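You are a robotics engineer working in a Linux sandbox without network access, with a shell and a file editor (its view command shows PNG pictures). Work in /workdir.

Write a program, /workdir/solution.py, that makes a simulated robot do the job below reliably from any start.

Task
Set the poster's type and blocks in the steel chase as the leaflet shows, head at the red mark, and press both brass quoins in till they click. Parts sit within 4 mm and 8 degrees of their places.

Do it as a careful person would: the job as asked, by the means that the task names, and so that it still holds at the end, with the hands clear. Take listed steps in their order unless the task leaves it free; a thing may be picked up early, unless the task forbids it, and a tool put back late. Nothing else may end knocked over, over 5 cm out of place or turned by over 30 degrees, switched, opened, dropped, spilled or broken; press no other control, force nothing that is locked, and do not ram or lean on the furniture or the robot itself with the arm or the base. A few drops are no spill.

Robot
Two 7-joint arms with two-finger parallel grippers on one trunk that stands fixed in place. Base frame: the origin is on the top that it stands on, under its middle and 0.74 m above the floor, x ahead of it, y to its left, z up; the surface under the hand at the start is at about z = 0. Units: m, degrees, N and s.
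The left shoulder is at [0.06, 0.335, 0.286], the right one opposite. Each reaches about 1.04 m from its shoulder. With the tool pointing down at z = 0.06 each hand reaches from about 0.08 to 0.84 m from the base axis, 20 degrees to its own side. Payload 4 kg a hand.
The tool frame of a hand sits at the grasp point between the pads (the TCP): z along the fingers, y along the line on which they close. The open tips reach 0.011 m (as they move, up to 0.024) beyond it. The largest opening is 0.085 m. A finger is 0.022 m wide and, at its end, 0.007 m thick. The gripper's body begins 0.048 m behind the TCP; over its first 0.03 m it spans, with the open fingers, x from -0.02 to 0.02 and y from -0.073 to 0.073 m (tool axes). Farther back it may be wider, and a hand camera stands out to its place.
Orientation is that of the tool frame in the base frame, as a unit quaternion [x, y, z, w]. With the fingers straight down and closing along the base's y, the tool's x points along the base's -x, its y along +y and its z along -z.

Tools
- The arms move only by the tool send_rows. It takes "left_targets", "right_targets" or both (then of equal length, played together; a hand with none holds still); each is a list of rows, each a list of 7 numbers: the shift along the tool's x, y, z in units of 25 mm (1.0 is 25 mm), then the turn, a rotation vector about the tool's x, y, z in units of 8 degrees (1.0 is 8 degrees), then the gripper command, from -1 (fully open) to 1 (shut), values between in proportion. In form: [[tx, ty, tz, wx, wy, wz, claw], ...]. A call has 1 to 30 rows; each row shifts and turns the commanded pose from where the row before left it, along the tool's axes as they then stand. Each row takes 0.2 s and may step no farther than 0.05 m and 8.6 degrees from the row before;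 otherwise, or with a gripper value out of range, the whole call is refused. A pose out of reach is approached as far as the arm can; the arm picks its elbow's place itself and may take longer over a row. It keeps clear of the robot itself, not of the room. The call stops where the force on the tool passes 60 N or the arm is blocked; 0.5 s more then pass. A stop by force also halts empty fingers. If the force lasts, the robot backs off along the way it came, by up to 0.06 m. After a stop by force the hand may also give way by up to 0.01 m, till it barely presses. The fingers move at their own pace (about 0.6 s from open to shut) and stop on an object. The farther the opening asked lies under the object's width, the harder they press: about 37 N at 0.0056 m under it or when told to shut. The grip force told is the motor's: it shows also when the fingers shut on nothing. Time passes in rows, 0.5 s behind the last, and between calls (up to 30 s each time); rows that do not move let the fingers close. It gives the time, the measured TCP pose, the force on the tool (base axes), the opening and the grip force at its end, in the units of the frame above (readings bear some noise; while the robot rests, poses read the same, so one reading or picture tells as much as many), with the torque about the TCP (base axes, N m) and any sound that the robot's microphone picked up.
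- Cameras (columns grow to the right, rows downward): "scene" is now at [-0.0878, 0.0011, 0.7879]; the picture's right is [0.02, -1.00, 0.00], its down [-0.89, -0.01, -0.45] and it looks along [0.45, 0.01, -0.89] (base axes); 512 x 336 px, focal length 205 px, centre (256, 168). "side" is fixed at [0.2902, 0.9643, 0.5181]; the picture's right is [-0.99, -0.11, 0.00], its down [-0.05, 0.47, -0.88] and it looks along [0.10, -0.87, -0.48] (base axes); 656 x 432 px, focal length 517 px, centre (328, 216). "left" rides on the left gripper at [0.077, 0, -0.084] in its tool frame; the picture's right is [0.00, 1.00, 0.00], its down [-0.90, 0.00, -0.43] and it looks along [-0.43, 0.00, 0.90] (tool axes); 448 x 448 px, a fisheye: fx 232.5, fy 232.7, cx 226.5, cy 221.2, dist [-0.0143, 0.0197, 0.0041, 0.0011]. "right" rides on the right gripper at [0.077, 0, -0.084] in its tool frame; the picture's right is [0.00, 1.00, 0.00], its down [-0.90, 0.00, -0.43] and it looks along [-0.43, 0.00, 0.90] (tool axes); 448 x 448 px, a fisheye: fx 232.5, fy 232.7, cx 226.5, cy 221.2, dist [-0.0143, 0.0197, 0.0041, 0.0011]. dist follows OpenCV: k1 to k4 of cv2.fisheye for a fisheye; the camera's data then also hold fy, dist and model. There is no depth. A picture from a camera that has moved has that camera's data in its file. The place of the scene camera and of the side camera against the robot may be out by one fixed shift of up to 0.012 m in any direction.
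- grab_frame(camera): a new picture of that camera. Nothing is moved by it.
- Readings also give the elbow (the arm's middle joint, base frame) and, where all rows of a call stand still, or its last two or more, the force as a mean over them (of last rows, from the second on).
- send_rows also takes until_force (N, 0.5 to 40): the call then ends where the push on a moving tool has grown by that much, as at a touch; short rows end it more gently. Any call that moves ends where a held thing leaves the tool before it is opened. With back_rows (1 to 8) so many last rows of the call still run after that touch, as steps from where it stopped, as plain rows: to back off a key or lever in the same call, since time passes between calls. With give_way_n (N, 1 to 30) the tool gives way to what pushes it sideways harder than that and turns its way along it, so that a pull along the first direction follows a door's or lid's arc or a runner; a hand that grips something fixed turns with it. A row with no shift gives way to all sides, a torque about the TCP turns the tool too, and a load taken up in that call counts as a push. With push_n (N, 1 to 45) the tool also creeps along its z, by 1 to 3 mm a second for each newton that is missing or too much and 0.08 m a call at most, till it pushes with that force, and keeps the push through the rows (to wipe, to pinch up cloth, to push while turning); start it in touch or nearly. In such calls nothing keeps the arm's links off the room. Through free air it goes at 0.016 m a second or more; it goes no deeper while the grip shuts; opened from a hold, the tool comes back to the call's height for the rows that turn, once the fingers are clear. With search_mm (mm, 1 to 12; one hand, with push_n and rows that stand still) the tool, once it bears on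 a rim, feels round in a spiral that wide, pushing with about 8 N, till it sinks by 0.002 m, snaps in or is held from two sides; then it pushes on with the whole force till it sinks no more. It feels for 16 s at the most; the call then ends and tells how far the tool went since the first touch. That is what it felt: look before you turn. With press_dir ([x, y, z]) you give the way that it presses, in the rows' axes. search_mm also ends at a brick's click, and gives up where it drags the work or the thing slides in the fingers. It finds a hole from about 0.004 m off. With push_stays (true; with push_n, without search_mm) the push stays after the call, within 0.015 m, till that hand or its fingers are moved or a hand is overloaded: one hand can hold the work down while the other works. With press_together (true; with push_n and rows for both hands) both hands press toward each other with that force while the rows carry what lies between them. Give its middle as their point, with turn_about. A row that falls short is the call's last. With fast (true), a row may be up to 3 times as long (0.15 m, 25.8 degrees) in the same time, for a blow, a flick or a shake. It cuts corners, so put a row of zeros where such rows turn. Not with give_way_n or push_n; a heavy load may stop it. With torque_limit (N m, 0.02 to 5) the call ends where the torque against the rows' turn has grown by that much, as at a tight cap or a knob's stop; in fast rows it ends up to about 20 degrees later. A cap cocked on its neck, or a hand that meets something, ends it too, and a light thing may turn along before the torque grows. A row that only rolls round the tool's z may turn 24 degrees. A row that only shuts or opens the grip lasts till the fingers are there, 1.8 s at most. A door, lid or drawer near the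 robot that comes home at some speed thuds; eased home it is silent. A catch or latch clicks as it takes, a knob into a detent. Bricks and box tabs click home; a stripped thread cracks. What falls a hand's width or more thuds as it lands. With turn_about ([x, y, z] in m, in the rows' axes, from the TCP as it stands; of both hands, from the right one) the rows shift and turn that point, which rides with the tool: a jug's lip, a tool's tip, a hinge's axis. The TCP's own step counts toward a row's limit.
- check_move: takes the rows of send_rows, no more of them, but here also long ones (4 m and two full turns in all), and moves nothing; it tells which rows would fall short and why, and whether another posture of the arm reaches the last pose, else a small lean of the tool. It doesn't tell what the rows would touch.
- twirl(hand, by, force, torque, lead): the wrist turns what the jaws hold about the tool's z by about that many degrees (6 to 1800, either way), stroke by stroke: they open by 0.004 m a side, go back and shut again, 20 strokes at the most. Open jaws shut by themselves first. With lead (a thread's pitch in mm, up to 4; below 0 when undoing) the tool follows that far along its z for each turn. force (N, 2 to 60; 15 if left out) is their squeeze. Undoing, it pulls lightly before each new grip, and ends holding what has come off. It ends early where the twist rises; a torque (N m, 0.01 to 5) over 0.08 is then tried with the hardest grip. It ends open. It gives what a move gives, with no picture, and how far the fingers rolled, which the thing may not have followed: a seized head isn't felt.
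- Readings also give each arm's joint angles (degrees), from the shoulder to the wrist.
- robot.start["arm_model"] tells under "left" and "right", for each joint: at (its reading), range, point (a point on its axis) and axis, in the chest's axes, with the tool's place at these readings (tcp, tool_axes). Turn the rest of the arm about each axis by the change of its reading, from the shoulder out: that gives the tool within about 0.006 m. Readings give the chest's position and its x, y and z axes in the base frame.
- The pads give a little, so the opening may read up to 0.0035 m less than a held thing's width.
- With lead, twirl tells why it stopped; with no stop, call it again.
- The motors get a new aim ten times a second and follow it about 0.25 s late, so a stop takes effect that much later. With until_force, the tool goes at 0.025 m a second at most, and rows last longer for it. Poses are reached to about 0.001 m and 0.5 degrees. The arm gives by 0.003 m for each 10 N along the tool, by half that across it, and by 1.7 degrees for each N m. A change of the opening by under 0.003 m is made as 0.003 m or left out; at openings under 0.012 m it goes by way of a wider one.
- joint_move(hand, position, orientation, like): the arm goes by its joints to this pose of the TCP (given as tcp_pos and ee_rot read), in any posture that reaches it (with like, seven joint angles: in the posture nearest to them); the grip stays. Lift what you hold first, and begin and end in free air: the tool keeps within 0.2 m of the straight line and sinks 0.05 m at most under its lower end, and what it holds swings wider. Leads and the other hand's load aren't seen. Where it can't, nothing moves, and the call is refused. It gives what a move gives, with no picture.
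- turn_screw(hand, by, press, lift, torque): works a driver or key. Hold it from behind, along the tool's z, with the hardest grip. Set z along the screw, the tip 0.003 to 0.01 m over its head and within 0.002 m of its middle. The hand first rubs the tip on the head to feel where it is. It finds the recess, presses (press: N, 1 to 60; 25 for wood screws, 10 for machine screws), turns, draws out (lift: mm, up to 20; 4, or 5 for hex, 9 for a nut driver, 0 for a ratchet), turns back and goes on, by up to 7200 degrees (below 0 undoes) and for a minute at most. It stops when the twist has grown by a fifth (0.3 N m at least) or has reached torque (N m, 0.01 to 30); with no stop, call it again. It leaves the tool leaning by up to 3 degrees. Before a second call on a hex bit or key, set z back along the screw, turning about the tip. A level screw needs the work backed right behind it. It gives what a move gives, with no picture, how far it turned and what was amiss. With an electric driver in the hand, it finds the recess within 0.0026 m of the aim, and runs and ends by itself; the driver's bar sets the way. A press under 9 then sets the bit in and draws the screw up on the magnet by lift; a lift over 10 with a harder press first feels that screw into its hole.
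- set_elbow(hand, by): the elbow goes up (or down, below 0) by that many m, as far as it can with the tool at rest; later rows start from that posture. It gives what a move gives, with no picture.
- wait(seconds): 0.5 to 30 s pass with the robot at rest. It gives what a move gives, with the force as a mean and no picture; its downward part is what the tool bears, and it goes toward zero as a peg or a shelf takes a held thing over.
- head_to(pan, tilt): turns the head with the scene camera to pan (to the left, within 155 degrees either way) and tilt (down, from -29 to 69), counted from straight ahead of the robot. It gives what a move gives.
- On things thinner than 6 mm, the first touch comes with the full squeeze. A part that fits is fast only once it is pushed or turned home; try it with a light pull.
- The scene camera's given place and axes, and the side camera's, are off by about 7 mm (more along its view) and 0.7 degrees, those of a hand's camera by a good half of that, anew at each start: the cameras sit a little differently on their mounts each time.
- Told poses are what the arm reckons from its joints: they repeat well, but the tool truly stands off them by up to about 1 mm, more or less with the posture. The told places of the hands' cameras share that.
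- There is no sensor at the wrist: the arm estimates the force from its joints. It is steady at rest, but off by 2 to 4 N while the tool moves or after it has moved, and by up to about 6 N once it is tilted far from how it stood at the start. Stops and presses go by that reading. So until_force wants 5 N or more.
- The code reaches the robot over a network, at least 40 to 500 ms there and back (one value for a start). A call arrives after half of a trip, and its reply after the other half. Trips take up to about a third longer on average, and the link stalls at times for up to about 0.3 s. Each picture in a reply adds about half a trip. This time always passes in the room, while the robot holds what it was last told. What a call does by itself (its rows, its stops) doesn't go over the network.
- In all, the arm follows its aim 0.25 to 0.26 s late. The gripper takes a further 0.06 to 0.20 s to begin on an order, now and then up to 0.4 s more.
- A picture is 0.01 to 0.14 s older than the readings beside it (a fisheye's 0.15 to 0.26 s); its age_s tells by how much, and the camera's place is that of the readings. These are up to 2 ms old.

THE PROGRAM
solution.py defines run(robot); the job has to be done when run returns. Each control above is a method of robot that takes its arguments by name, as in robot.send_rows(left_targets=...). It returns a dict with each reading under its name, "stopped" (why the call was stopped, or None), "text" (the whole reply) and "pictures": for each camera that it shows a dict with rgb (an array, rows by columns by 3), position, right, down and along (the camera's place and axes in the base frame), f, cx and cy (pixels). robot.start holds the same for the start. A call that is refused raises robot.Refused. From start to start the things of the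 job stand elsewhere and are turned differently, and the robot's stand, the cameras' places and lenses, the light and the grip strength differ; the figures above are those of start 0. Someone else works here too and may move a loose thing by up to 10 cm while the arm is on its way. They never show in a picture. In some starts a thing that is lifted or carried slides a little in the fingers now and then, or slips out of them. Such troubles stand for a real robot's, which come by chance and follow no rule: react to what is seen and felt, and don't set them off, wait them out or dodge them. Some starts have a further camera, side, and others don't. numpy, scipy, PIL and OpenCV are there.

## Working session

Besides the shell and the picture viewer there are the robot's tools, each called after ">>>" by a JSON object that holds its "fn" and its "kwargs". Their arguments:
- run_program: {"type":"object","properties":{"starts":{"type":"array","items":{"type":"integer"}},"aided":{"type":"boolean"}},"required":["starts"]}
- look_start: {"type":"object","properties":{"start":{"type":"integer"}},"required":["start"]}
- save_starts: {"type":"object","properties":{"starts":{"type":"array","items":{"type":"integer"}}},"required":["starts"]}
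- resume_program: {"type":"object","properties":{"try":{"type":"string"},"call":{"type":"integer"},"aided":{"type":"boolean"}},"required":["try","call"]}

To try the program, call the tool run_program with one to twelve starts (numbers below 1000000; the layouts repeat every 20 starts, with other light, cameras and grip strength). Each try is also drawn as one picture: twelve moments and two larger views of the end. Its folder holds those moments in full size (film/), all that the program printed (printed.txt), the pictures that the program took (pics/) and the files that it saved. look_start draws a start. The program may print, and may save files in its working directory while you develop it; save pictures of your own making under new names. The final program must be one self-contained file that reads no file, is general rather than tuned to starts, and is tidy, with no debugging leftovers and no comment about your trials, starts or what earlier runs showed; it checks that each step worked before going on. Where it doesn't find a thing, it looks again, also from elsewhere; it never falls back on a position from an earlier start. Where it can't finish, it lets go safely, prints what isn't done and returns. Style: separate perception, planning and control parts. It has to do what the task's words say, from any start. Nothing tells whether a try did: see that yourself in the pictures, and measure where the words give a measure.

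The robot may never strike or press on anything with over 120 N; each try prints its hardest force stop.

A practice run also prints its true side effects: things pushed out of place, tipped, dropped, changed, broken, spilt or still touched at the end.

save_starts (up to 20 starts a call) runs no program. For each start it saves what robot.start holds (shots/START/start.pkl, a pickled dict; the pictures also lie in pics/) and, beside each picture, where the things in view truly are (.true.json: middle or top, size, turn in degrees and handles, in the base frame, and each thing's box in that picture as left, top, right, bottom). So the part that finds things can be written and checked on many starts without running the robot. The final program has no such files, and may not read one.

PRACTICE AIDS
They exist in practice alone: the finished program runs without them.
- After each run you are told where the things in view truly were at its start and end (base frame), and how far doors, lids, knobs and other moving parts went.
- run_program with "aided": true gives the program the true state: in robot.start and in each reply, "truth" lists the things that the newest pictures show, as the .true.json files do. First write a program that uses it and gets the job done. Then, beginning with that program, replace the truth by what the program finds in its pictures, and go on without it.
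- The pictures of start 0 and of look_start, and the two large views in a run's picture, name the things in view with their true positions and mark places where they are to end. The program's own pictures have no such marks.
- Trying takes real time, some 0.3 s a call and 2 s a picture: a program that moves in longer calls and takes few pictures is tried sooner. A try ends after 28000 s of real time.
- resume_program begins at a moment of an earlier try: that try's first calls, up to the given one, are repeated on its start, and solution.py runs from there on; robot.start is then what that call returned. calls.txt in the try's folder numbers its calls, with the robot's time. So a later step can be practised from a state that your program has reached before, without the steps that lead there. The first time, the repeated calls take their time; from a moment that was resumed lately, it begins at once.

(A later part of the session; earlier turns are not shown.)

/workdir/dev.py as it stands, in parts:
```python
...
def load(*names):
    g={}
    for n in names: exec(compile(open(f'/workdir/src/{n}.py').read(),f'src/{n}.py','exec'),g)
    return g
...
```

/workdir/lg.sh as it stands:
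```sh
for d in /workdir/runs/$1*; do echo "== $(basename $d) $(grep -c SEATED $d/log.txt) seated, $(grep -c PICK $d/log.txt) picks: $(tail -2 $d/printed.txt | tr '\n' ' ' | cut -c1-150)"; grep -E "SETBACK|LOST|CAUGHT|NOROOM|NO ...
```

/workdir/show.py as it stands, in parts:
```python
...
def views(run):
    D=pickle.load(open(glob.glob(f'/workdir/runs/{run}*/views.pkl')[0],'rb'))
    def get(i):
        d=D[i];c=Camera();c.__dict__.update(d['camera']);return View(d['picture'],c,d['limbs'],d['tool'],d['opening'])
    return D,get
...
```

>>> {"fn": "run_program", "kwargs": {"starts": [80,83,88,89,90,91,92]}}

```text
start 80: the program ran to its end; ended at 893 s after 610 calls; force stops 0; side effects: none; picture: runs/023_start80/film.png
truly, at the start (base frame, m): steel chase middle [0.37, 0.08, 0.014], turned -90.0 degrees; wood letter p middle [0.37, 0.305, 0.018], turned -84.0 degrees; wood letter r middle [0.132, 0.257, 0.012], turned -167.0 degrees; wood letter i middle [0.315, 0.372, 0.018], turned -41.0 degrees; wood letter n middle [0.465, 0.305, 0.018], turned -97.0 degrees; wood letter t middle [0.491, 0.504, 0.018], turned 44.0 degrees; long spacing stick middle [0.48, -0.13, 0.013], turned -89.0 degrees; fern picture block middle [0.216, -0.088, 0.017], turned -164.0 degrees; short spacing stick middle [0.318, -0.326, 0.013], turned -160.0 degrees; fish picture block middle [0.235, -0.192, 0.018], turned 113.0 degrees; long spacing stick middle [0.422, -0.13, 0.013], turned -92.0 degrees; star ornament middle [0.43, 0.365, 0.018], turned -36.0 degrees; wood letter s middle [0.241, 0.234, 0.018], turned -164.0 degrees; wood letter a middle [0.443, 0.224, 0.018], turned 111.0 degrees; wood letter l middle [0.37, 0.23, 0.018], turned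 -93.0 degrees; wood letter e middle [0.37, 0.38, 0.018], turned -99.0 degrees
truly, at the end (base frame, m): steel chase middle [0.37, 0.08, 0.014], turned -90.0 degrees; wood letter p middle [0.449, 0.018, 0.022], turned -90.0 degrees; wood letter r middle [0.449, 0.051, 0.022], turned -90.0 degrees; wood letter i middle [0.449, 0.078, 0.022], turned -90.0 degrees; wood letter n middle [0.449, 0.107, 0.022], turned -90.0 degrees; wood letter t middle [0.449, 0.144, 0.022], turned -90.0 degrees; long spacing stick middle [0.422, 0.08, 0.017], turned -90.0 degrees; fern picture block middle [0.388, 0.036, 0.022], turned -90.0 degrees; short spacing stick middle [0.388, 0.081, 0.017], turned -90.0 degrees; fish picture block middle [0.388, 0.124, 0.022], turned -90.0 degrees; long spacing stick middle [0.3, 0.08, 0.017], turned -90.0 degrees; star ornament middle [0.326, 0.15, 0.022], turned -90.0 degrees; wood letter s middle [0.327, 0.037, 0.022], turned -90.0 degrees; wood letter a middle [0.327, 0.069, 0.022], turned -90.0 degrees; wood letter l middle [0.327, 0.1, 0.022], turned -90.0 degrees; wood letter e middle [0.326, 0.126, 0.022], turned -90.0 degrees
Not seen in place: star ornament

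start 83: the program ran to its end; ended at 1150 s after 648 calls; force stops 0; side effects: none; picture: runs/023_start83/film.png
truly, at the start (base frame, m): steel chase middle [0.37, 0.08, 0.014], turned -90.0 degrees; wood letter p middle [0.37, 0.305, 0.018], turned -84.0 degrees; wood letter r middle [0.207, 0.332, 0.016], turned 101.0 degrees; wood letter i middle [0.301, 0.417, 0.018], turned -13.0 degrees; wood letter n middle [0.462, 0.292, 0.018], turned 120.0 degrees; wood letter t middle [0.458, 0.491, 0.018], turned 5.0 degrees; long spacing stick middle [0.48, -0.13, 0.013], turned -89.0 degrees; fern picture block middle [0.28, -0.09, 0.018], turned -87.0 degrees; short spacing stick middle [0.225, -0.299, 0.013], turned 42.0 degrees; fish picture block middle [0.293, -0.179, 0.018], turned 173.0 degrees; long spacing stick middle [0.422, -0.13, 0.013], turned -92.0 degrees; star ornament middle [0.534, 0.463, 0.015], turned 135.0 degrees; wood letter s middle [0.29, 0.25, 0.018], turned 170.0 degrees; wood letter a middle [0.478, 0.224, 0.018], turned 145.0 degrees; wood letter l middle [0.409, 0.208, 0.018], turned 3.0 degrees; wood letter e middle [0.408, 0.426, 0.018], turned 66.0 degrees
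truly, at the end (base frame, m): steel chase middle [0.37, 0.08, 0.014], turned -90.0 degrees; wood letter p middle [0.448, 0.018, 0.022], turned -90.0 degrees; wood letter r middle [0.449, 0.052, 0.022], turned -90.0 degrees; wood letter i middle [0.449, 0.079, 0.022], turned -90.0 degrees; wood letter n middle [0.449, 0.108, 0.022], turned 90.0 degrees; wood letter t middle [0.449, 0.144, 0.022], turned -90.0 degrees; long spacing stick middle [0.422, 0.081, 0.017], turned -90.0 degrees; fern picture block middle [0.388, 0.036, 0.022], turned -90.0 degrees; short spacing stick middle [0.388, 0.081, 0.017], turned -90.0 degrees; fish picture block middle [0.388, 0.124, 0.022], turned -90.0 degrees; long spacing stick middle [0.299, 0.081, 0.017], turned -90.0 degrees; star ornament middle [0.327, 0.15, 0.022], turned 90.0 degrees; wood letter s middle [0.326, 0.038, 0.022], turned -90.0 degrees; wood letter a middle [0.326, 0.07, 0.022], turned -90.0 degrees; wood letter l middle [0.327, 0.101, 0.022], turned -90.0 degrees; wood letter e middle [0.326, 0.126, 0.022], turned -90.0 degrees
The forme is set and both quoins have clicked.

start 88: the program ran to its end; ended at 929 s after 645 calls; force stops 0; side effects: none; picture: runs/023_start88/film.png
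truly, at the start (base frame, m): steel chase middle [0.37, 0.08, 0.014], turned -90.0 degrees; wood letter p middle [0.37, 0.305, 0.018], turned -84.0 degrees; wood letter r middle [0.204, 0.376, 0.015], turned 25.0 degrees; wood letter i middle [0.275, 0.418, 0.018], turned -23.0 degrees; wood letter n middle [0.465, 0.305, 0.018], turned -97.0 degrees; wood letter t middle [0.564, 0.477, 0.012], turned 20.0 degrees; long spacing stick middle [0.501, -0.104, 0.013], turned 86.0 degrees; fern picture block middle [0.272, -0.074, 0.018], turned 33.0 degrees; short spacing stick middle [0.389, -0.349, 0.013], turned 30.0 degrees; fish picture block middle [0.256, -0.196, 0.018], turned -177.0 degrees; long spacing stick middle [0.422, -0.13, 0.013], turned -92.0 degrees; star ornament middle [0.411, 0.517, 0.018], turned -18.0 degrees; wood letter s middle [0.23, 0.24, 0.018], turned -78.0 degrees; wood letter a middle [0.465, 0.23, 0.018], turned -86.0 degrees; wood letter l middle [0.37, 0.23, 0.018], turned -93.0 degrees; wood letter e middle [0.422, 0.396, 0.018], turned -103.0 degrees
truly, at the end (base frame, m): steel chase middle [0.37, 0.081, 0.014], turned -90.0 degrees; wood letter p middle [0.448, 0.018, 0.022], turned -90.0 degrees; wood letter r middle [0.448, 0.052, 0.022], turned -90.0 degrees; wood letter i middle [0.448, 0.079, 0.022], turned -90.0 degrees; wood letter n middle [0.448, 0.108, 0.022], turned -90.0 degrees; wood letter t middle [0.448, 0.144, 0.022], turned -90.0 degrees; long spacing stick middle [0.299, 0.08, 0.017], turned 90.0 degrees; fern picture block middle [0.387, 0.037, 0.022], turned -90.0 degrees; short spacing stick middle [0.387, 0.081, 0.017], turned 90.0 degrees; fish picture block middle [0.387, 0.125, 0.022], turned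 -90.0 degrees; long spacing stick middle [0.421, 0.081, 0.017], turned -90.0 degrees; star ornament middle [0.326, 0.15, 0.022], turned -90.0 degrees; wood letter s middle [0.326, 0.038, 0.022], turned -90.0 degrees; wood letter a middle [0.326, 0.07, 0.022], turned -90.0 degrees; wood letter l middle [0.326, 0.101, 0.022], turned -90.0 degrees; wood letter e middle [0.326, 0.127, 0.022], turned -90.0 degrees
The forme is set and both quoins have clicked.

start 89: the program ran to its end; ended at 959 s after 599 calls; force stops 0; side effects: none; picture: runs/023_start89/film.png
truly, at the start (base frame, m): steel chase middle [0.37, 0.08, 0.014], turned -90.0 degrees; wood letter p middle [0.37, 0.305, 0.018], turned -84.0 degrees; wood letter r middle [0.255, 0.297, 0.018], turned -12.0 degrees; wood letter i middle [0.281, 0.424, 0.018], turned -7.0 degrees; wood letter n middle [0.465, 0.305, 0.018], turned -97.0 degrees; wood letter t middle [0.489, 0.528, 0.016], turned 124.0 degrees; long spacing stick middle [0.508, -0.076, 0.013], turned -91.0 degrees; fern picture block middle [0.235, -0.096, 0.018], turned -161.0 degrees; short spacing stick middle [0.483, -0.245, 0.013], turned -161.0 degrees; fish picture block middle [0.209, -0.254, 0.016], turned -77.0 degrees; long spacing stick middle [0.422, -0.13, 0.013], turned -92.0 degrees; star ornament middle [0.58, 0.442, 0.012], turned -98.0 degrees; wood letter s middle [0.117, 0.205, 0.012], turned 90.0 degrees; wood letter a middle [0.465, 0.23, 0.018], turned -86.0 degrees; wood letter l middle [0.393, 0.218, 0.018], turned 102.0 degrees; wood letter e middle [0.397, 0.403, 0.018], turned -38.0 degrees
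truly, at the end (base frame, m): steel chase middle [0.37, 0.08, 0.014], turned -90.0 degrees; wood letter p middle [0.449, 0.018, 0.022], turned -90.0 degrees; wood letter r middle [0.449, 0.052, 0.022], turned -90.0 degrees; wood letter i middle [0.449, 0.079, 0.022], turned -90.0 degrees; wood letter n middle [0.449, 0.108, 0.022], turned -90.0 degrees; wood letter t middle [0.449, 0.144, 0.022], turned -90.0 degrees; long spacing stick middle [0.422, 0.081, 0.017], turned -90.0 degrees; fern picture block middle [0.388, 0.037, 0.022], turned -90.0 degrees; short spacing stick middle [0.388, 0.081, 0.017], turned 90.0 degrees; fish picture block middle [0.388, 0.125, 0.022], turned -90.0 degrees; long spacing stick middle [0.299, 0.08, 0.017], turned -90.0 degrees; star ornament middle [0.327, 0.012, 0.022], turned -90.0 degrees; wood letter s middle [0.327, 0.037, 0.022], turned 90.0 degrees; wood letter a middle [0.327, 0.07, 0.022], turned -90.0 degrees; wood letter l middle [0.327, 0.101, 0.022], turned -90.0 degrees; wood letter e middle [0.326, 0.126, 0.022], turned -90.0 degrees
The forme is set and both quoins have clicked.

start 90: the program ran to its end; ended at 863 s after 579 calls; force stops 0; side effects: none; picture: runs/023_start90/film.png
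truly, at the start (base frame, m): steel chase middle [0.32, -0.07, 0.014], turned -90.0 degrees; wood letter p middle [0.32, 0.155, 0.018], turned -84.0 degrees; wood letter r middle [0.251, 0.176, 0.018], turned 111.0 degrees; wood letter i middle [0.297, 0.281, 0.018], turned -135.0 degrees; wood letter n middle [0.415, 0.155, 0.018], turned -97.0 degrees; wood letter t middle [0.426, 0.339, 0.018], turned -130.0 degrees; long spacing stick middle [0.43, -0.28, 0.013], turned -89.0 degrees; fern picture block middle [0.202, -0.219, 0.018], turned -115.0 degrees; short spacing stick middle [0.16, -0.396, 0.011], turned -40.0 degrees; fish picture block middle [0.251, -0.363, 0.018], turned -119.0 degrees; long spacing stick middle [0.372, -0.28, 0.013], turned -92.0 degrees; star ornament middle [0.365, 0.298, 0.018], turned -158.0 degrees; wood letter s middle [0.139, 0.088, 0.012], turned 95.0 degrees; wood letter a middle [0.415, 0.08, 0.018], turned -86.0 degrees; wood letter l middle [0.343, 0.093, 0.018], turned -36.0 degrees; wood letter e middle [0.367, 0.233, 0.018], turned -38.0 degrees
truly, at the end (base frame, m): steel chase middle [0.32, -0.069, 0.014], turned -90.0 degrees; wood letter p middle [0.399, -0.132, 0.022], turned -90.0 degrees; wood letter r middle [0.399, -0.098, 0.022], turned -90.0 degrees; wood letter i middle [0.399, -0.071, 0.022], turned -90.0 degrees; wood letter n middle [0.399, -0.042, 0.022], turned -90.0 degrees; wood letter t middle [0.399, -0.006, 0.022], turned -90.0 degrees; long spacing stick middle [0.372, -0.069, 0.017], turned -90.0 degrees; fern picture block middle [0.338, -0.113, 0.022], turned -90.0 degrees; short spacing stick middle [0.338, -0.069, 0.017], turned 90.0 degrees; fish picture block middle [0.338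, -0.025, 0.022], turned -90.0 degrees; long spacing stick middle [0.25, -0.07, 0.017], turned -90.0 degrees; star ornament middle [0.276, -0.137, 0.022], turned -90.0 degrees; wood letter s middle [0.276, -0.112, 0.022], turned 90.0 degrees; wood letter a middle [0.277, -0.08, 0.022], turned -90.0 degrees; wood letter l middle [0.277, -0.049, 0.022], turned -90.0 degrees; wood letter e middle [0.277, -0.023, 0.022], turned -90.0 degrees
The forme is set and both quoins have clicked.

start 91: the program ran to its end; ended at 912 s after 677 calls; force stops 0; side effects: none; picture: runs/023_start91/film.png
truly, at the start (base frame, m): steel chase middle [0.37, -0.12, 0.014], turned -90.0 degrees; wood letter p middle [0.387, 0.092, 0.018], turned 49.0 degrees; wood letter r middle [0.32, 0.107, 0.018], turned 64.0 degrees; wood letter i middle [0.351, 0.252, 0.018], turned -43.0 degrees; wood letter n middle [0.485, 0.078, 0.018], turned -173.0 degrees; wood letter t middle [0.487, 0.341, 0.015], turned 137.0 degrees; long spacing stick middle [0.501, -0.34, 0.013], turned 76.0 degrees; fern picture block middle [0.218, -0.278, 0.018], turned 2.0 degrees; short spacing stick middle [0.252, -0.547, 0.013], turned 176.0 degrees; fish picture block middle [0.243, -0.412, 0.018], turned 172.0 degrees; long spacing stick middle [0.422, -0.33, 0.013], turned -92.0 degrees; star ornament middle [0.559, 0.149, 0.012], turned -137.0 degrees; wood letter s middle [0.296, 0.036, 0.018], turned -161.0 degrees; wood letter a middle [0.476, 0.015, 0.018], turned -27.0 degrees; wood letter l middle [0.37, 0.03, 0.018], turned -93.0 degrees; wood letter e middle [0.411, 0.159, 0.018], turned 9.0 degrees
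truly, at the end (base frame, m): steel chase middle [0.37, -0.12, 0.014], turned -90.0 degrees; wood letter p middle [0.448, -0.183, 0.022], turned -90.0 degrees; wood letter r middle [0.448, -0.149, 0.022], turned -90.0 degrees; wood letter i middle [0.448, -0.122, 0.022], turned -90.0 degrees; wood letter n middle [0.448, -0.093, 0.022], turned 90.0 degrees; wood letter t middle [0.448, -0.056, 0.022], turned -90.0 degrees; long spacing stick middle [0.421, -0.119, 0.017], turned 90.0 degrees; fern picture block middle [0.387, -0.164, 0.022], turned -90.0 degrees; short spacing stick middle [0.387, -0.119, 0.017], turned -90.0 degrees; fish picture block middle [0.387, -0.076, 0.022], turned -90.0 degrees; long spacing stick middle [0.353, -0.12, 0.017], turned -90.0 degrees; star ornament middle [0.326, -0.188, 0.022], turned -91.0 degrees; wood letter s middle [0.326, -0.163, 0.022], turned 90.0 degrees; wood letter a middle [0.326, -0.13, 0.022], turned -90.0 degrees; wood letter l middle [0.326, -0.1, 0.022], turned -90.0 degrees; wood letter e middle [0.326, -0.074, 0.022], turned -90.0 degrees
The forme is set and both quoins have clicked.

start 92: the program ran to its end; ended at 968 s after 635 calls; force stops 0; side effects: none; picture: runs/023_start92/film.png
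truly, at the start (base frame, m): steel chase middle [0.32, -0.07, 0.014], turned -90.0 degrees; wood letter p middle [0.358, 0.144, 0.018], turned 169.0 degrees; wood letter r middle [0.259, 0.146, 0.018], turned -157.0 degrees; wood letter i middle [0.186, 0.243, 0.018], turned 107.0 degrees; wood letter n middle [0.415, 0.155, 0.018], turned -97.0 degrees; wood letter t middle [0.465, 0.314, 0.018], turned 148.0 degrees; long spacing stick middle [0.43, -0.28, 0.013], turned -89.0 degrees; fern picture block middle [0.18, -0.222, 0.018], turned 90.0 degrees; short spacing stick middle [0.313, -0.384, 0.013], turned 98.0 degrees; fish picture block middle [0.199, -0.428, 0.018], turned -127.0 degrees; long spacing stick middle [0.372, -0.28, 0.013], turned -92.0 degrees; star ornament middle [0.326, 0.301, 0.018], turned -101.0 degrees; wood letter s middle [0.093, 0.08, 0.012], turned -113.0 degrees; wood letter a middle [0.397, 0.062, 0.018], turned 179.0 degrees; wood letter l middle [0.32, 0.08, 0.018], turned -93.0 degrees; wood letter e middle [0.359, 0.225, 0.018], turned 171.0 degrees
truly, at the end (base frame, m): steel chase middle [0.32, -0.07, 0.014], turned -90.0 degrees; wood letter p middle [0.398, -0.132, 0.022], turned -90.0 degrees; wood letter r middle [0.398, -0.098, 0.022], turned -90.0 degrees; wood letter i middle [0.398, -0.071, 0.022], turned -90.0 degrees; wood letter n middle [0.398, -0.042, 0.022], turned -90.0 degrees; wood letter t middle [0.399, -0.006, 0.022], turned -90.0 degrees; long spacing stick middle [0.371, -0.07, 0.017], turned -90.0 degrees; fern picture block middle [0.337, -0.112, 0.022], turned -90.0 degrees; short spacing stick middle [0.337, -0.069, 0.017], turned -90.0 degrees; fish picture block middle [0.337, -0.025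, 0.022], turned -90.0 degrees; long spacing stick middle [0.249, -0.07, 0.017], turned -90.0 degrees; star ornament middle [0.277, 0.0, 0.022], turned -90.0 degrees; wood letter s middle [0.276, -0.113, 0.022], turned -90.0 degrees; wood letter a middle [0.276, -0.08, 0.022], turned -90.0 degrees; wood letter l middle [0.276, -0.049, 0.022], turned -90.0 degrees; wood letter e middle [0.276, -0.024, 0.022], turned -90.0 degrees
The forme is set and both quoins have clicked.
```

```bash
cd /workdir && sh lg.sh 023 12 130; grep -h PROOF runs/023_start80/log.txt | grep -o "('nament[^)]*)"; python3 - <<'EOF'
import glob,numpy as np
for f in sorted(glob.glob('runs/02[23]*/log.txt')):
    for l in open(f):
        if 'PROOF' in l:
            R=eval(l[l.index('['):]);q=min(R,key=lambda x:x[1]);d=max(R,key=lambda x:np.hypot(*x[2][:2]));z=max(R,key=lambda x:abs(x[2][2]))
            print(f[5:16],q[:2],d[0],d[2][:2],z[0],z[2][2],[x[2][0] for x in R[-2:]])
EOF
grep -h SEATED runs/023*/log.txt | awk '{print $NF}' | sort -n | tail -1
python3 - <<'EOF'
import pickle,cv2,numpy as np
D=pickle.load(open('/workdir/runs/023_start80/views.pkl','rb'))
cv2.imwrite('/workdir/v/a.png',np.hstack([d['picture']['rgb'][:340] for d in D[-3:]])[...,::-1])
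EOF
```

```text
== 023_start80 19 seated, 25 picks: Not seen in place: star ornament 
583   recheck v 75 letter A ('LOST', [0.06, 0.11])
884 PROOF 1 [('tter T', 0.71, [0.6, 1.2, -0.6, -0.2, -0.1, -0.4]), ('tter N', 0.87, [0.0, 0.1, 0.9, 1.6, 1.1, -0.4]), ('tter I', 0
== 023_start83 19 seated, 25 picks: The forme is set and both quoins have clicked. 
271 REROUTED # 150 inf [485.0, 313.0, 23.0]
286   recheck v 36 letter R ('LOST', [0.33, 0.46])
519   push 1 from [2.5, 0.1, -0.2, 0.0, 0.8, -0.1]
665   recheck v 74 letter E ('LOST', [0.03, 0.03])
1018 DRAG # 578 quoin
== 023_start88 19 seated, 27 picks: The forme is set and both quoins have clicked. 
728 SETBACK # 505 stopped in row 5 (left hand): the held thing left the tool; the commanded pose is now the 
838   recheck v 103 quoin ('LOST', [0.0, 0.61])
858 SETBACK # 592 stopped in row 5 (right hand): the held thing left the tool; the commanded pose is now the
== 023_start89 19 seated, 25 picks: The forme is set and both quoins have clicked. 
416 SETBACK # 254 stopped in row 9 (right hand): the held thing left the tool; the commanded pose is now the
== 023_start90 19 seated, 22 picks: The forme is set and both quoins have clicked. 
341 SETBACK # 218 stopped in row 14 (left hand): the held thing left the tool; the commanded pose is now the
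== 023_start91 19 seated, 23 picks: The forme is set and both quoins have clicked. 
13   check right hand would fall short: row 29, 30 (row 29: joint 1 at its end (1 is at the shoulder); short by 0.004 m and 3.0 de
13   check right hand would fall short: row 29, 30 (row 29: joint 1 at its end (1 is at the shoulder); short by 0.004 m and 7.0 de
13   check right hand would fall short: row 29, 30 (row 29: joint 1 at its end (1 is at the shoulder); short by 0.005 m and 0.0 de
13   check right hand would fall short: row 29, 30 (row 29: joint 1 at its end (1 is at the shoulder); short by 0.01 m and 1.0 deg
13   check right hand would fall short: row 29, 30 (row 29: joint 1 at its end (1 is at the shoulder); short by 0.009 m and 3.0 de
23 SETBACK # 13 the arm fell short
196 SETBACK # 127 the arm fell short
203   check right hand would fall short: row 2, 3, 4 (row 2: joint 1 at its end (1 is at the shoulder); short by 0.028 m and 0.0 d
203   check right hand would fall short: row 2, 3, 4 (row 2: joint 1 at its end (1 is at the shoulder); short by 0.028 m and 0.0 d
203   check right hand would fall short: row 2, 3, 4 (row 2: joint 1 at its end (1 is at the shoulder); short by 0.028 m and 0.0 d
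203   check right hand would fall short: row 5, 6, 7, 8, 9, 10 (row 5: joint 1 at its end (1 is at the shoulder); short by 0.02 m 
203   check right hand would fall short: row 5, 6, 7, 8, 9, 10 (row 5: joint 1 at its end (1 is at the shoulder); short by 0.02 m 
== 023_start92 19 seated, 27 picks: The forme is set and both quoins have clicked. 
184   recheck v 25 letter N ('LOST', [0.01, 0.01])
373 REROUTED # 238 48.0 [415.0, -428.0, 18.0]
('nament', 0.55, [-0.5, 0.0, -1.0, 0.5, 0.1, -1.0])
('nament', 0.84, [0.8, 0.2, -0.0, 0.6, 1.0, 0.4])
022_start81 ('nament', 0.79)  block [1.7, 0.2]  block -1.4 [0.2, -0.5]
022_start82 ('quoin', 0.81)  stick [1.6, -0.1]  block -1.6 [0.2, -0.2]
022_start83 ('tter E', 0.8) nament [2.0, 0.1]  block -2.5 [0.3, -0.5]
022_start84 ('nament', 0.84)  stick [1.8, -0.0]  block -1.9 [0.3, -0.4]
022_start85 ('quoin', 0.81)  stick [1.5, -0.6] quoin 1.2 [0.3, -0.3]
022_start86 ('nament', 0.69)  stick [1.5, -0.1]  block -2.5 [0.4, -0.5]
022_start87 ('quoin', 0.85) nament [2.0, 0.3] quoin 1.5 [0.3, -0.5]
023_start80 ('nament', 0.55) quoin [-0.3, -1.4] quoin 1.7 [-0.3, -0.5]
023_start83 ('quoin', 0.81)  block [1.6, 0.2] quoin 1.4 [0.3, -0.1]
023_start88 ('nament', 0.81)  stick [1.5, -0.2] quoin 1.7 [0.4, -0.5]
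023_start89 ('quoin', 0.84)  stick [1.4, -0.8]  block -1.2 [0.9, 0.0]
023_start90 ('quoin', 0.84)  block [1.5, 0.1]  stick -1.7 [0.4, -0.4]
023_start91 ('quoin', 0.81)  block [1.8, 0.1]  block -1.6 [0.0, 0.0]
023_start92 (' block', 0.82)  stick [1.2, 0.0]  block -3.1 [0.2, -0.5]
437
```

View /workdir/v/a.png

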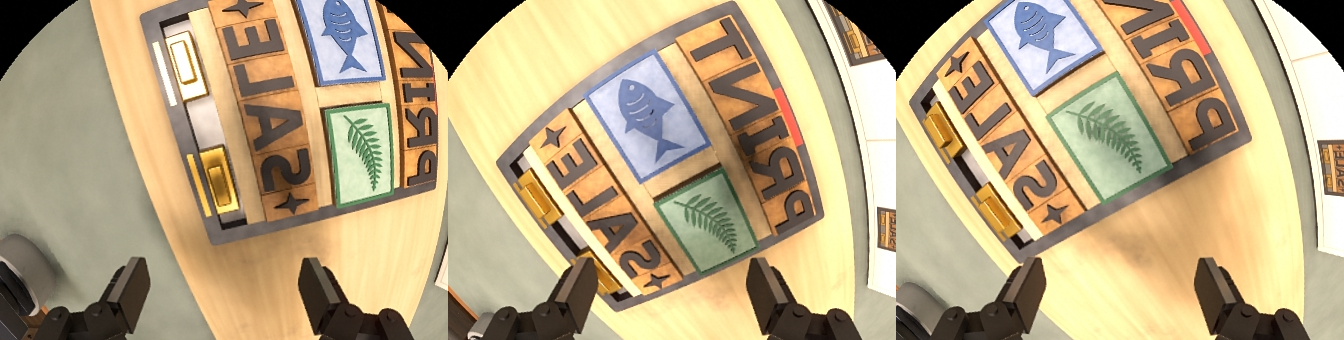

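```bash
cd /workdir && grep -h "recheck\|inspect" runs/023_start80/log.txt runs/022_start86/log.txt | awk -F'(' '{split($2,a,","); print a[1], $1}' | sort | head -6; awk '$1<=260' runs/023_start91/log.txt | grep -v "creep\|width\|chase\|inhand" | cut -c1-170 | awk '{k=$1 $2; if (k!=p) print; p=k}' | head -40; grep -c "check r\|check l" runs/023_start91/log.txt; grep SETBACK runs/023_start91/log.txt; python3 - <<'EOF'
import pickle,numpy as np
for s in range(20):
    d=pickle.load(open(f'/workdir/shots/{s}/start.pkl','rb'));print(s,np.round(d['left_tcp_pos'],2),np.round(d['left_joint angles']),np.round(d['right_tcp_pos'],2),np.round(d['right_joint angles'])) if s in (4,7,10,11,12) else 0
print(d['arm_model']['right']['range'],d['arm_model']['left']['range'])
EOF
```

```text
'LOST' 583   recheck v 75 letter A 
0.71 763   recheck v 97 quoin 
0.74 218   recheck v 33 letter R 
0.76 420   recheck v 55 fern block 
0.77 388   recheck v 51 short stick 
0.78 807   inspect v 86 star ornament 
13   elbow 0.062
13   check right hand would fall short: row 29, 30 (row 29: joint 1 at its end (1 is at the shoulder); short by 0.004 m and 3.0 degrees; anot
23 SETBACK # 13 the arm fell short
24   elbow 0.149
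28   elbow 0.166
31   elbow 0.077
35 cal [370.6, -121.7, 10.7] [1.3, -1.6, -3.6, 0.3, -0.4, 0.3] [1.0, 1.0, 1.0]
41   elbow 0.154
73 cal [370.1, -120.1, 10.3] [-0.7, -0.3, -8.9, 0.3, 0.1, -0.2] [1.0, 1.0, 1.0]
79   elbow 0.071
96 find v 18 19 of 19 [('fern block', 0.76, [219.0, -277.0, 17.0], 1.0), ('letter N', 0.78, [486.0, 78.0, 15.0], 1.0), ('letter A', 0.81, [476.0, 15.0, 15.0], 1.0)]
120   recheck v 19 letter T (0.94, [-0.3, 0.3, -0.2, 0.1, -0.0, -0.2])
120 PICK # 77 letter T left cost 12.0 at [487.0, 341.0, 13.0] lean 8.0 roll -111.0 goal False
140   push 0 from [-0.2, -12.7, 0.1, 0.0, 0.0, -0.1]
150   inspect v 22 letter T (0.92, [0.1, 0.3, -0.6, -0.1, 0.3, -0.1])
150 SEATED # 98 letter T [-0.1, 0.2, -0.6, -0.1, 0.3, -0.1] steps 3 cpu 31 MB 321
155   recheck v 23 letter N (0.89, [0.6, -0.3, -0.2, -0.0, 0.2, -0.5])
155 PICK # 101 letter N left cost 7.8 at [485.0, 78.0, 16.0] lean 0.0 roll -50.0 goal False
170   push 0 from [-0.3, -12.7, 0.0, 0.0, 0.0, -0.2]
181   inspect v 26 letter N (0.87, [-0.4, 0.2, -0.1, 0.1, 0.8, 0.3])
181 SEATED # 121 letter N [-0.0, 0.2, -0.1, 0.1, 0.8, -0.1] steps 3 cpu 32 MB 350
196 SETBACK # 127 the arm fell short
199   elbow 0.115
203   elbow 0.097
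203   check right hand would fall short: row 2, 3, 4 (row 2: joint 1 at its end (1 is at the shoulder); short by 0.028 m and 0.0 degrees; anot
203 SETBACK # 146 there is no clear way
205   elbow 0.097
205   check right hand would fall short: row 2, 3, 4, 5 (row 2: joint 1 at its end (1 is at the shoulder); short by 0.028 m and 6.0 degrees; a
205 SETBACK # 159 there is no clear way
207   elbow 0.097
207   check right hand would fall short: row 2, 3, 4, 5, 6, 7, 8, 9 (row 2: joint 1 at its end (1 is at the shoulder); short by 0.014 m and 5.
207 SETBACK # 172 there is no clear way
209   elbow 0.097
209   check right hand would fall short: row 2, 3, 4 (row 2: joint 1 at its end (1 is at the shoulder); short by 0.014 m and 1.0 degrees; anot
209 SETBACK # 185 there is no clear way
212   elbow 0.097
212   check right hand would fall short: row 2, 3, 4, 5 (row 2: joint 1 at its end (1 is at the shoulder); short by 0.014 m and 4.0 degrees; a
212 SETBACK # 198 there is no clear way
214   elbow 0.097
214   check right hand would fall short: row 2, 3, 4, 5, 6, 7, 8, 9 (row 2: joint 1 at its end (1 is at the shoulder); short by 0.005 m and 3.
77
23 SETBACK # 13 the arm fell short
196 SETBACK # 127 the arm fell short
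203 SETBACK # 146 there is no clear way
205 SETBACK # 159 there is no clear way
207 SETBACK # 172 there is no clear way
209 SETBACK # 185 there is no clear way
212 SETBACK # 198 there is no clear way
214 SETBACK # 211 there is no clear way
4 [0.45 0.31 0.29] [-49.  37. -87.  95.  38.  84. 138.] [ 0.44 -0.13  0.34] [  4.  20. -35.  80.  12.  83. 141.]
7 [0.45 0.07 0.27] [ 18.  26. -24.  82.  11.  74. 137.] [ 0.47 -0.27  0.32] [-37.  33. -78.  84.  32.  88. 140.]
10 [0.41 0.2  0.33] [ -6.  12. -33.  91.   7.  79. 153.] [ 0.49 -0.24  0.28] [-26.  32. -62.  87.  28.  78. 142.]
11 [0.45 0.11 0.28] [  9.  23. -30.  86.  12.  74. 139.] [ 0.45 -0.31  0.29] [-49.  40. -90.  95.  40.  87. 135.]
12 [0.47 0.28 0.32] [-36.  27. -68.  87.  26.  83. 148.] [ 0.49 -0.24  0.25] [-27.  34. -63.  90.  31.  75. 139.]
[[-175.0, 175.0], [-126.0, 126.0], [-175.0, 175.0], [2.0, 145.0], [-175.0, 175.0], [-117.0, 117.0], [-175.0, 175.0]] [[-175.0, 175.0], [-126.0, 126.0], [-175.0, 175.0], [2.0, 145.0], [-175.0, 175.0], [-117.0, 117.0], [-175.0, 175.0]]
```

```bash
cd /workdir && ls && wc -l src/*.py && cat src/g_ctl.py
```

```text
bak
base.py
cal.pkl
col.pkl
col.py
col2.py
dev.py
dump_truth.py
e1.py
ed.py
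lg.sh
m1.py
m2.py
m3.py
m4.pkl
m4.py
m5.py
m6.py
m7.py
met.py
mk.sh
o1.txt
o2.txt
pics
prep.py
quoins.pkl
runs
shots
show.py
solution.py
src
start0
t1.py
t10.py
t11.py
t12.py
t13.py
t14.py
t15.py
t16.py
t17.py
t18.py
t19.py
t2.py
t20.py
t3.py
t4.py
t5.py
t6.py
t7.py
t8.py
t9.py
v
   136 src/a_head.py
   209 src/b_things.py
   278 src/c_view.py
   460 src/d_find.py
   107 src/e_arm.py
   364 src/f_plan.py
   148 src/g_ctl.py
   373 src/h_job.py
    19 src/t_joint.py
    19 src/t_moved.py
    16 src/t_press.py
    32 src/t_survey.py
    73 src/z_dev.py
  2234 total
# ======================================================================================
# Control
# ======================================================================================


class Setback(Exception):
    """A step did not work out; the job goes on from what is then seen."""


class NoWay(Setback):
    """A move was not begun."""


class Rig:
    """The robot with its two arms, and its latest readings."""

    def __init__(self, robot):
        self.robot, self.reading = robot, robot.start
        chest = pose(np.array(robot.start["chest axes"]).T, 1000 * np.array(robot.start["chest position"]))
        self.arms = [Arm(self, side, Reach(robot.start["arm_model"][side], chest)) for side in ("left", "right")]
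        self.head, self.clicked = Camera(), False

    def call(self, control, **arguments):
        try:
            reply = getattr(self.robot, control)(**arguments)
        except self.robot.Refused as refusal:
            raise Setback(f"{control} was refused: {refusal}") from refusal
        if "left_tcp_pos" in reply:
            self.reading = reply
        self.clicked |= any(sound in str(reply.get("heard")) for sound in ("snap", "click"))
        return reply

    def limbs(self, looking=None):
        """The robot's links as rods (start, end, radius), without the hand that looks."""
        rods = [((0, 0, 25), (0, 0, 300), 55)]
        for arm in self.arms:
            shoulder, wrist = arm.reach.shoulder, arm.reach.wrist(arm.tool)
            rods += [(shoulder * (1, 1, 0) + 25 * Z, shoulder, 47), (shoulder, arm.elbow, 62), (arm.elbow, wrist, 56)]
            if arm is not looking:
                rods.append((wrist, arm.tool[:3, 3], 85))
        return rods

    def head_view(self):
        return View(self.call("grab_frame", camera="scene")["pictures"]["scene"], self.head, self.limbs())


class Arm:
    """One arm with its gripper and camera. Its `aim` is the commanded pose, from which rows go on."""

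    def __init__(self, rig, side, reach):
        self.rig, self.side, self.reach = rig, side, reach
        outward = np.sign(reach.shoulder[1])
        self.camera, self.rest = Camera(), tool_pose(reach.shoulder + (270, 190 * outward, 55), -60 * outward)
        self.aim, self.asked_opening, self.parked = self.tool, WIDE_OPEN, False

    def read(self, name):
        return np.array(self.rig.reading[f"{self.side}_{name}"], float)

    @property
    def tool(self):
        return pose(Rotation.from_quat(self.read("ee_rot")).as_matrix(), 1000 * self.read("tcp_pos"))

    @property
    def elbow(self):
        return 1000 * self.read("elbow")

    @property
    def sag(self):
        return self.reach.elbow(self.tool) - self.elbow

    @property
    def twisted(self):
        """Whether the wrist has flipped over or the elbow has swung far down."""
        return self.read("joint angles")[5] < 0 or np.linalg.norm(self.sag) > 350

    @property
    def opening(self):
        return 1000 * float(self.read("grip_width"))

    @property
    def roll(self):
        return self.reach.roll_sign * self.read("joint angles")[6]

    @property
    def holding(self):
        return self.asked_opening == 0 and self.opening > 4

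    def rows(self, poses):
        claw = float(np.clip(1 - 2 * self.asked_opening / WIDE_OPEN, -1, 1))
        steps = [offset(a, b) / (25, 25, 25, 8, 8, 8) for a, b in zip([self.aim] + poses, poses)]
        return {f"{self.side}_targets": [step.tolist() + [claw] for step in steps]}

    def can_follow(self, poses):
        chosen = np.unique(np.linspace(0, len(poses) - 1, 30).round().astype(int))
        return "fall short" not in self.rig.call("check_move", **self.rows([poses[i] for i in chosen]))["text"]

    def follow(self, poses, **options):
        """Moves through the poses; returns why it stopped early, or None."""
        for chosen in np.array_split(np.array(poses), math.ceil(len(poses) / 28)):
            rows = self.rows(straight(self.aim, chosen[0], 48, 8.4) + list(chosen[1:]))
            reply = self.rig.call("send_rows", **rows, **options)
            distance, angle = apart(self.tool, chosen[-1])
            if reply["stopped"] or distance > 6 or angle > 4:
                self.aim = self.tool
                return reply["stopped"] or "the arm fell short"
            self.aim = nudged(chosen[-1], 0.3 * offset(chosen[-1], self.tool))
        return None

    def must_follow(self, poses):
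        stopped = self.follow(poses)
        if stopped:
            raise Setback(stopped)

    def move_to(self, end, step=ROW_LENGTH):
        self.must_follow(straight(self.aim, end, step))

    def creep(self, corners):
        """Moves slowly from pose to pose until something resists; returns why it stopped, or None."""
        poses = [each for a, b in zip([self.aim] + corners, corners) for each in straight(a, b, 4, 1.5) + [b]]
        return self.follow(poses, until_force=10)

    def press(self, force, way=()):
        """Pushes straight down, on the spot or all along a way, and eases off again."""
        for push, poses in ((force, [self.aim] * 6 + list(way)), (1, [self.aim] * 6)):
            self.rig.call("send_rows", **self.rows(poses), push_n=push, press_dir=(-self.aim[2, :3]).tolist())
        self.aim = self.tool

    def grip(self, opening):
        self.asked_opening = opening
        self.follow([self.aim])

    def raise_elbow(self):
        if np.linalg.norm(self.sag) > 140 and self.tool[2, 3] > 55 and self.read("joint angles")[5] > 30:
            self.rig.call("set_elbow", hand=self.side, by=self.sag[2] / 1000)

    def untwist(self):
        """Lifts the hand and goes to its resting place by the joints, into the usual posture."""
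        self.follow(straight(self.aim, shift(z=self.rest[2, 3] - self.aim[2, 3]) @ self.aim))
        self.rig.call("joint_move", hand=self.side, position=(self.rest[:3, 3] / 1000).tolist(),
                      orientation=Rotation.from_matrix(self.rest[:3, :3]).as_quat().tolist(),
                      like=[float(angle) for angle in self.reach.posture(self.rest)])
        self.aim = self.tool

    def view(self):
        picture = self.rig.call("grab_frame", camera=self.side)["pictures"][self.side]
        return View(picture, self.camera, self.rig.limbs(self), self.tool, self.opening)
```

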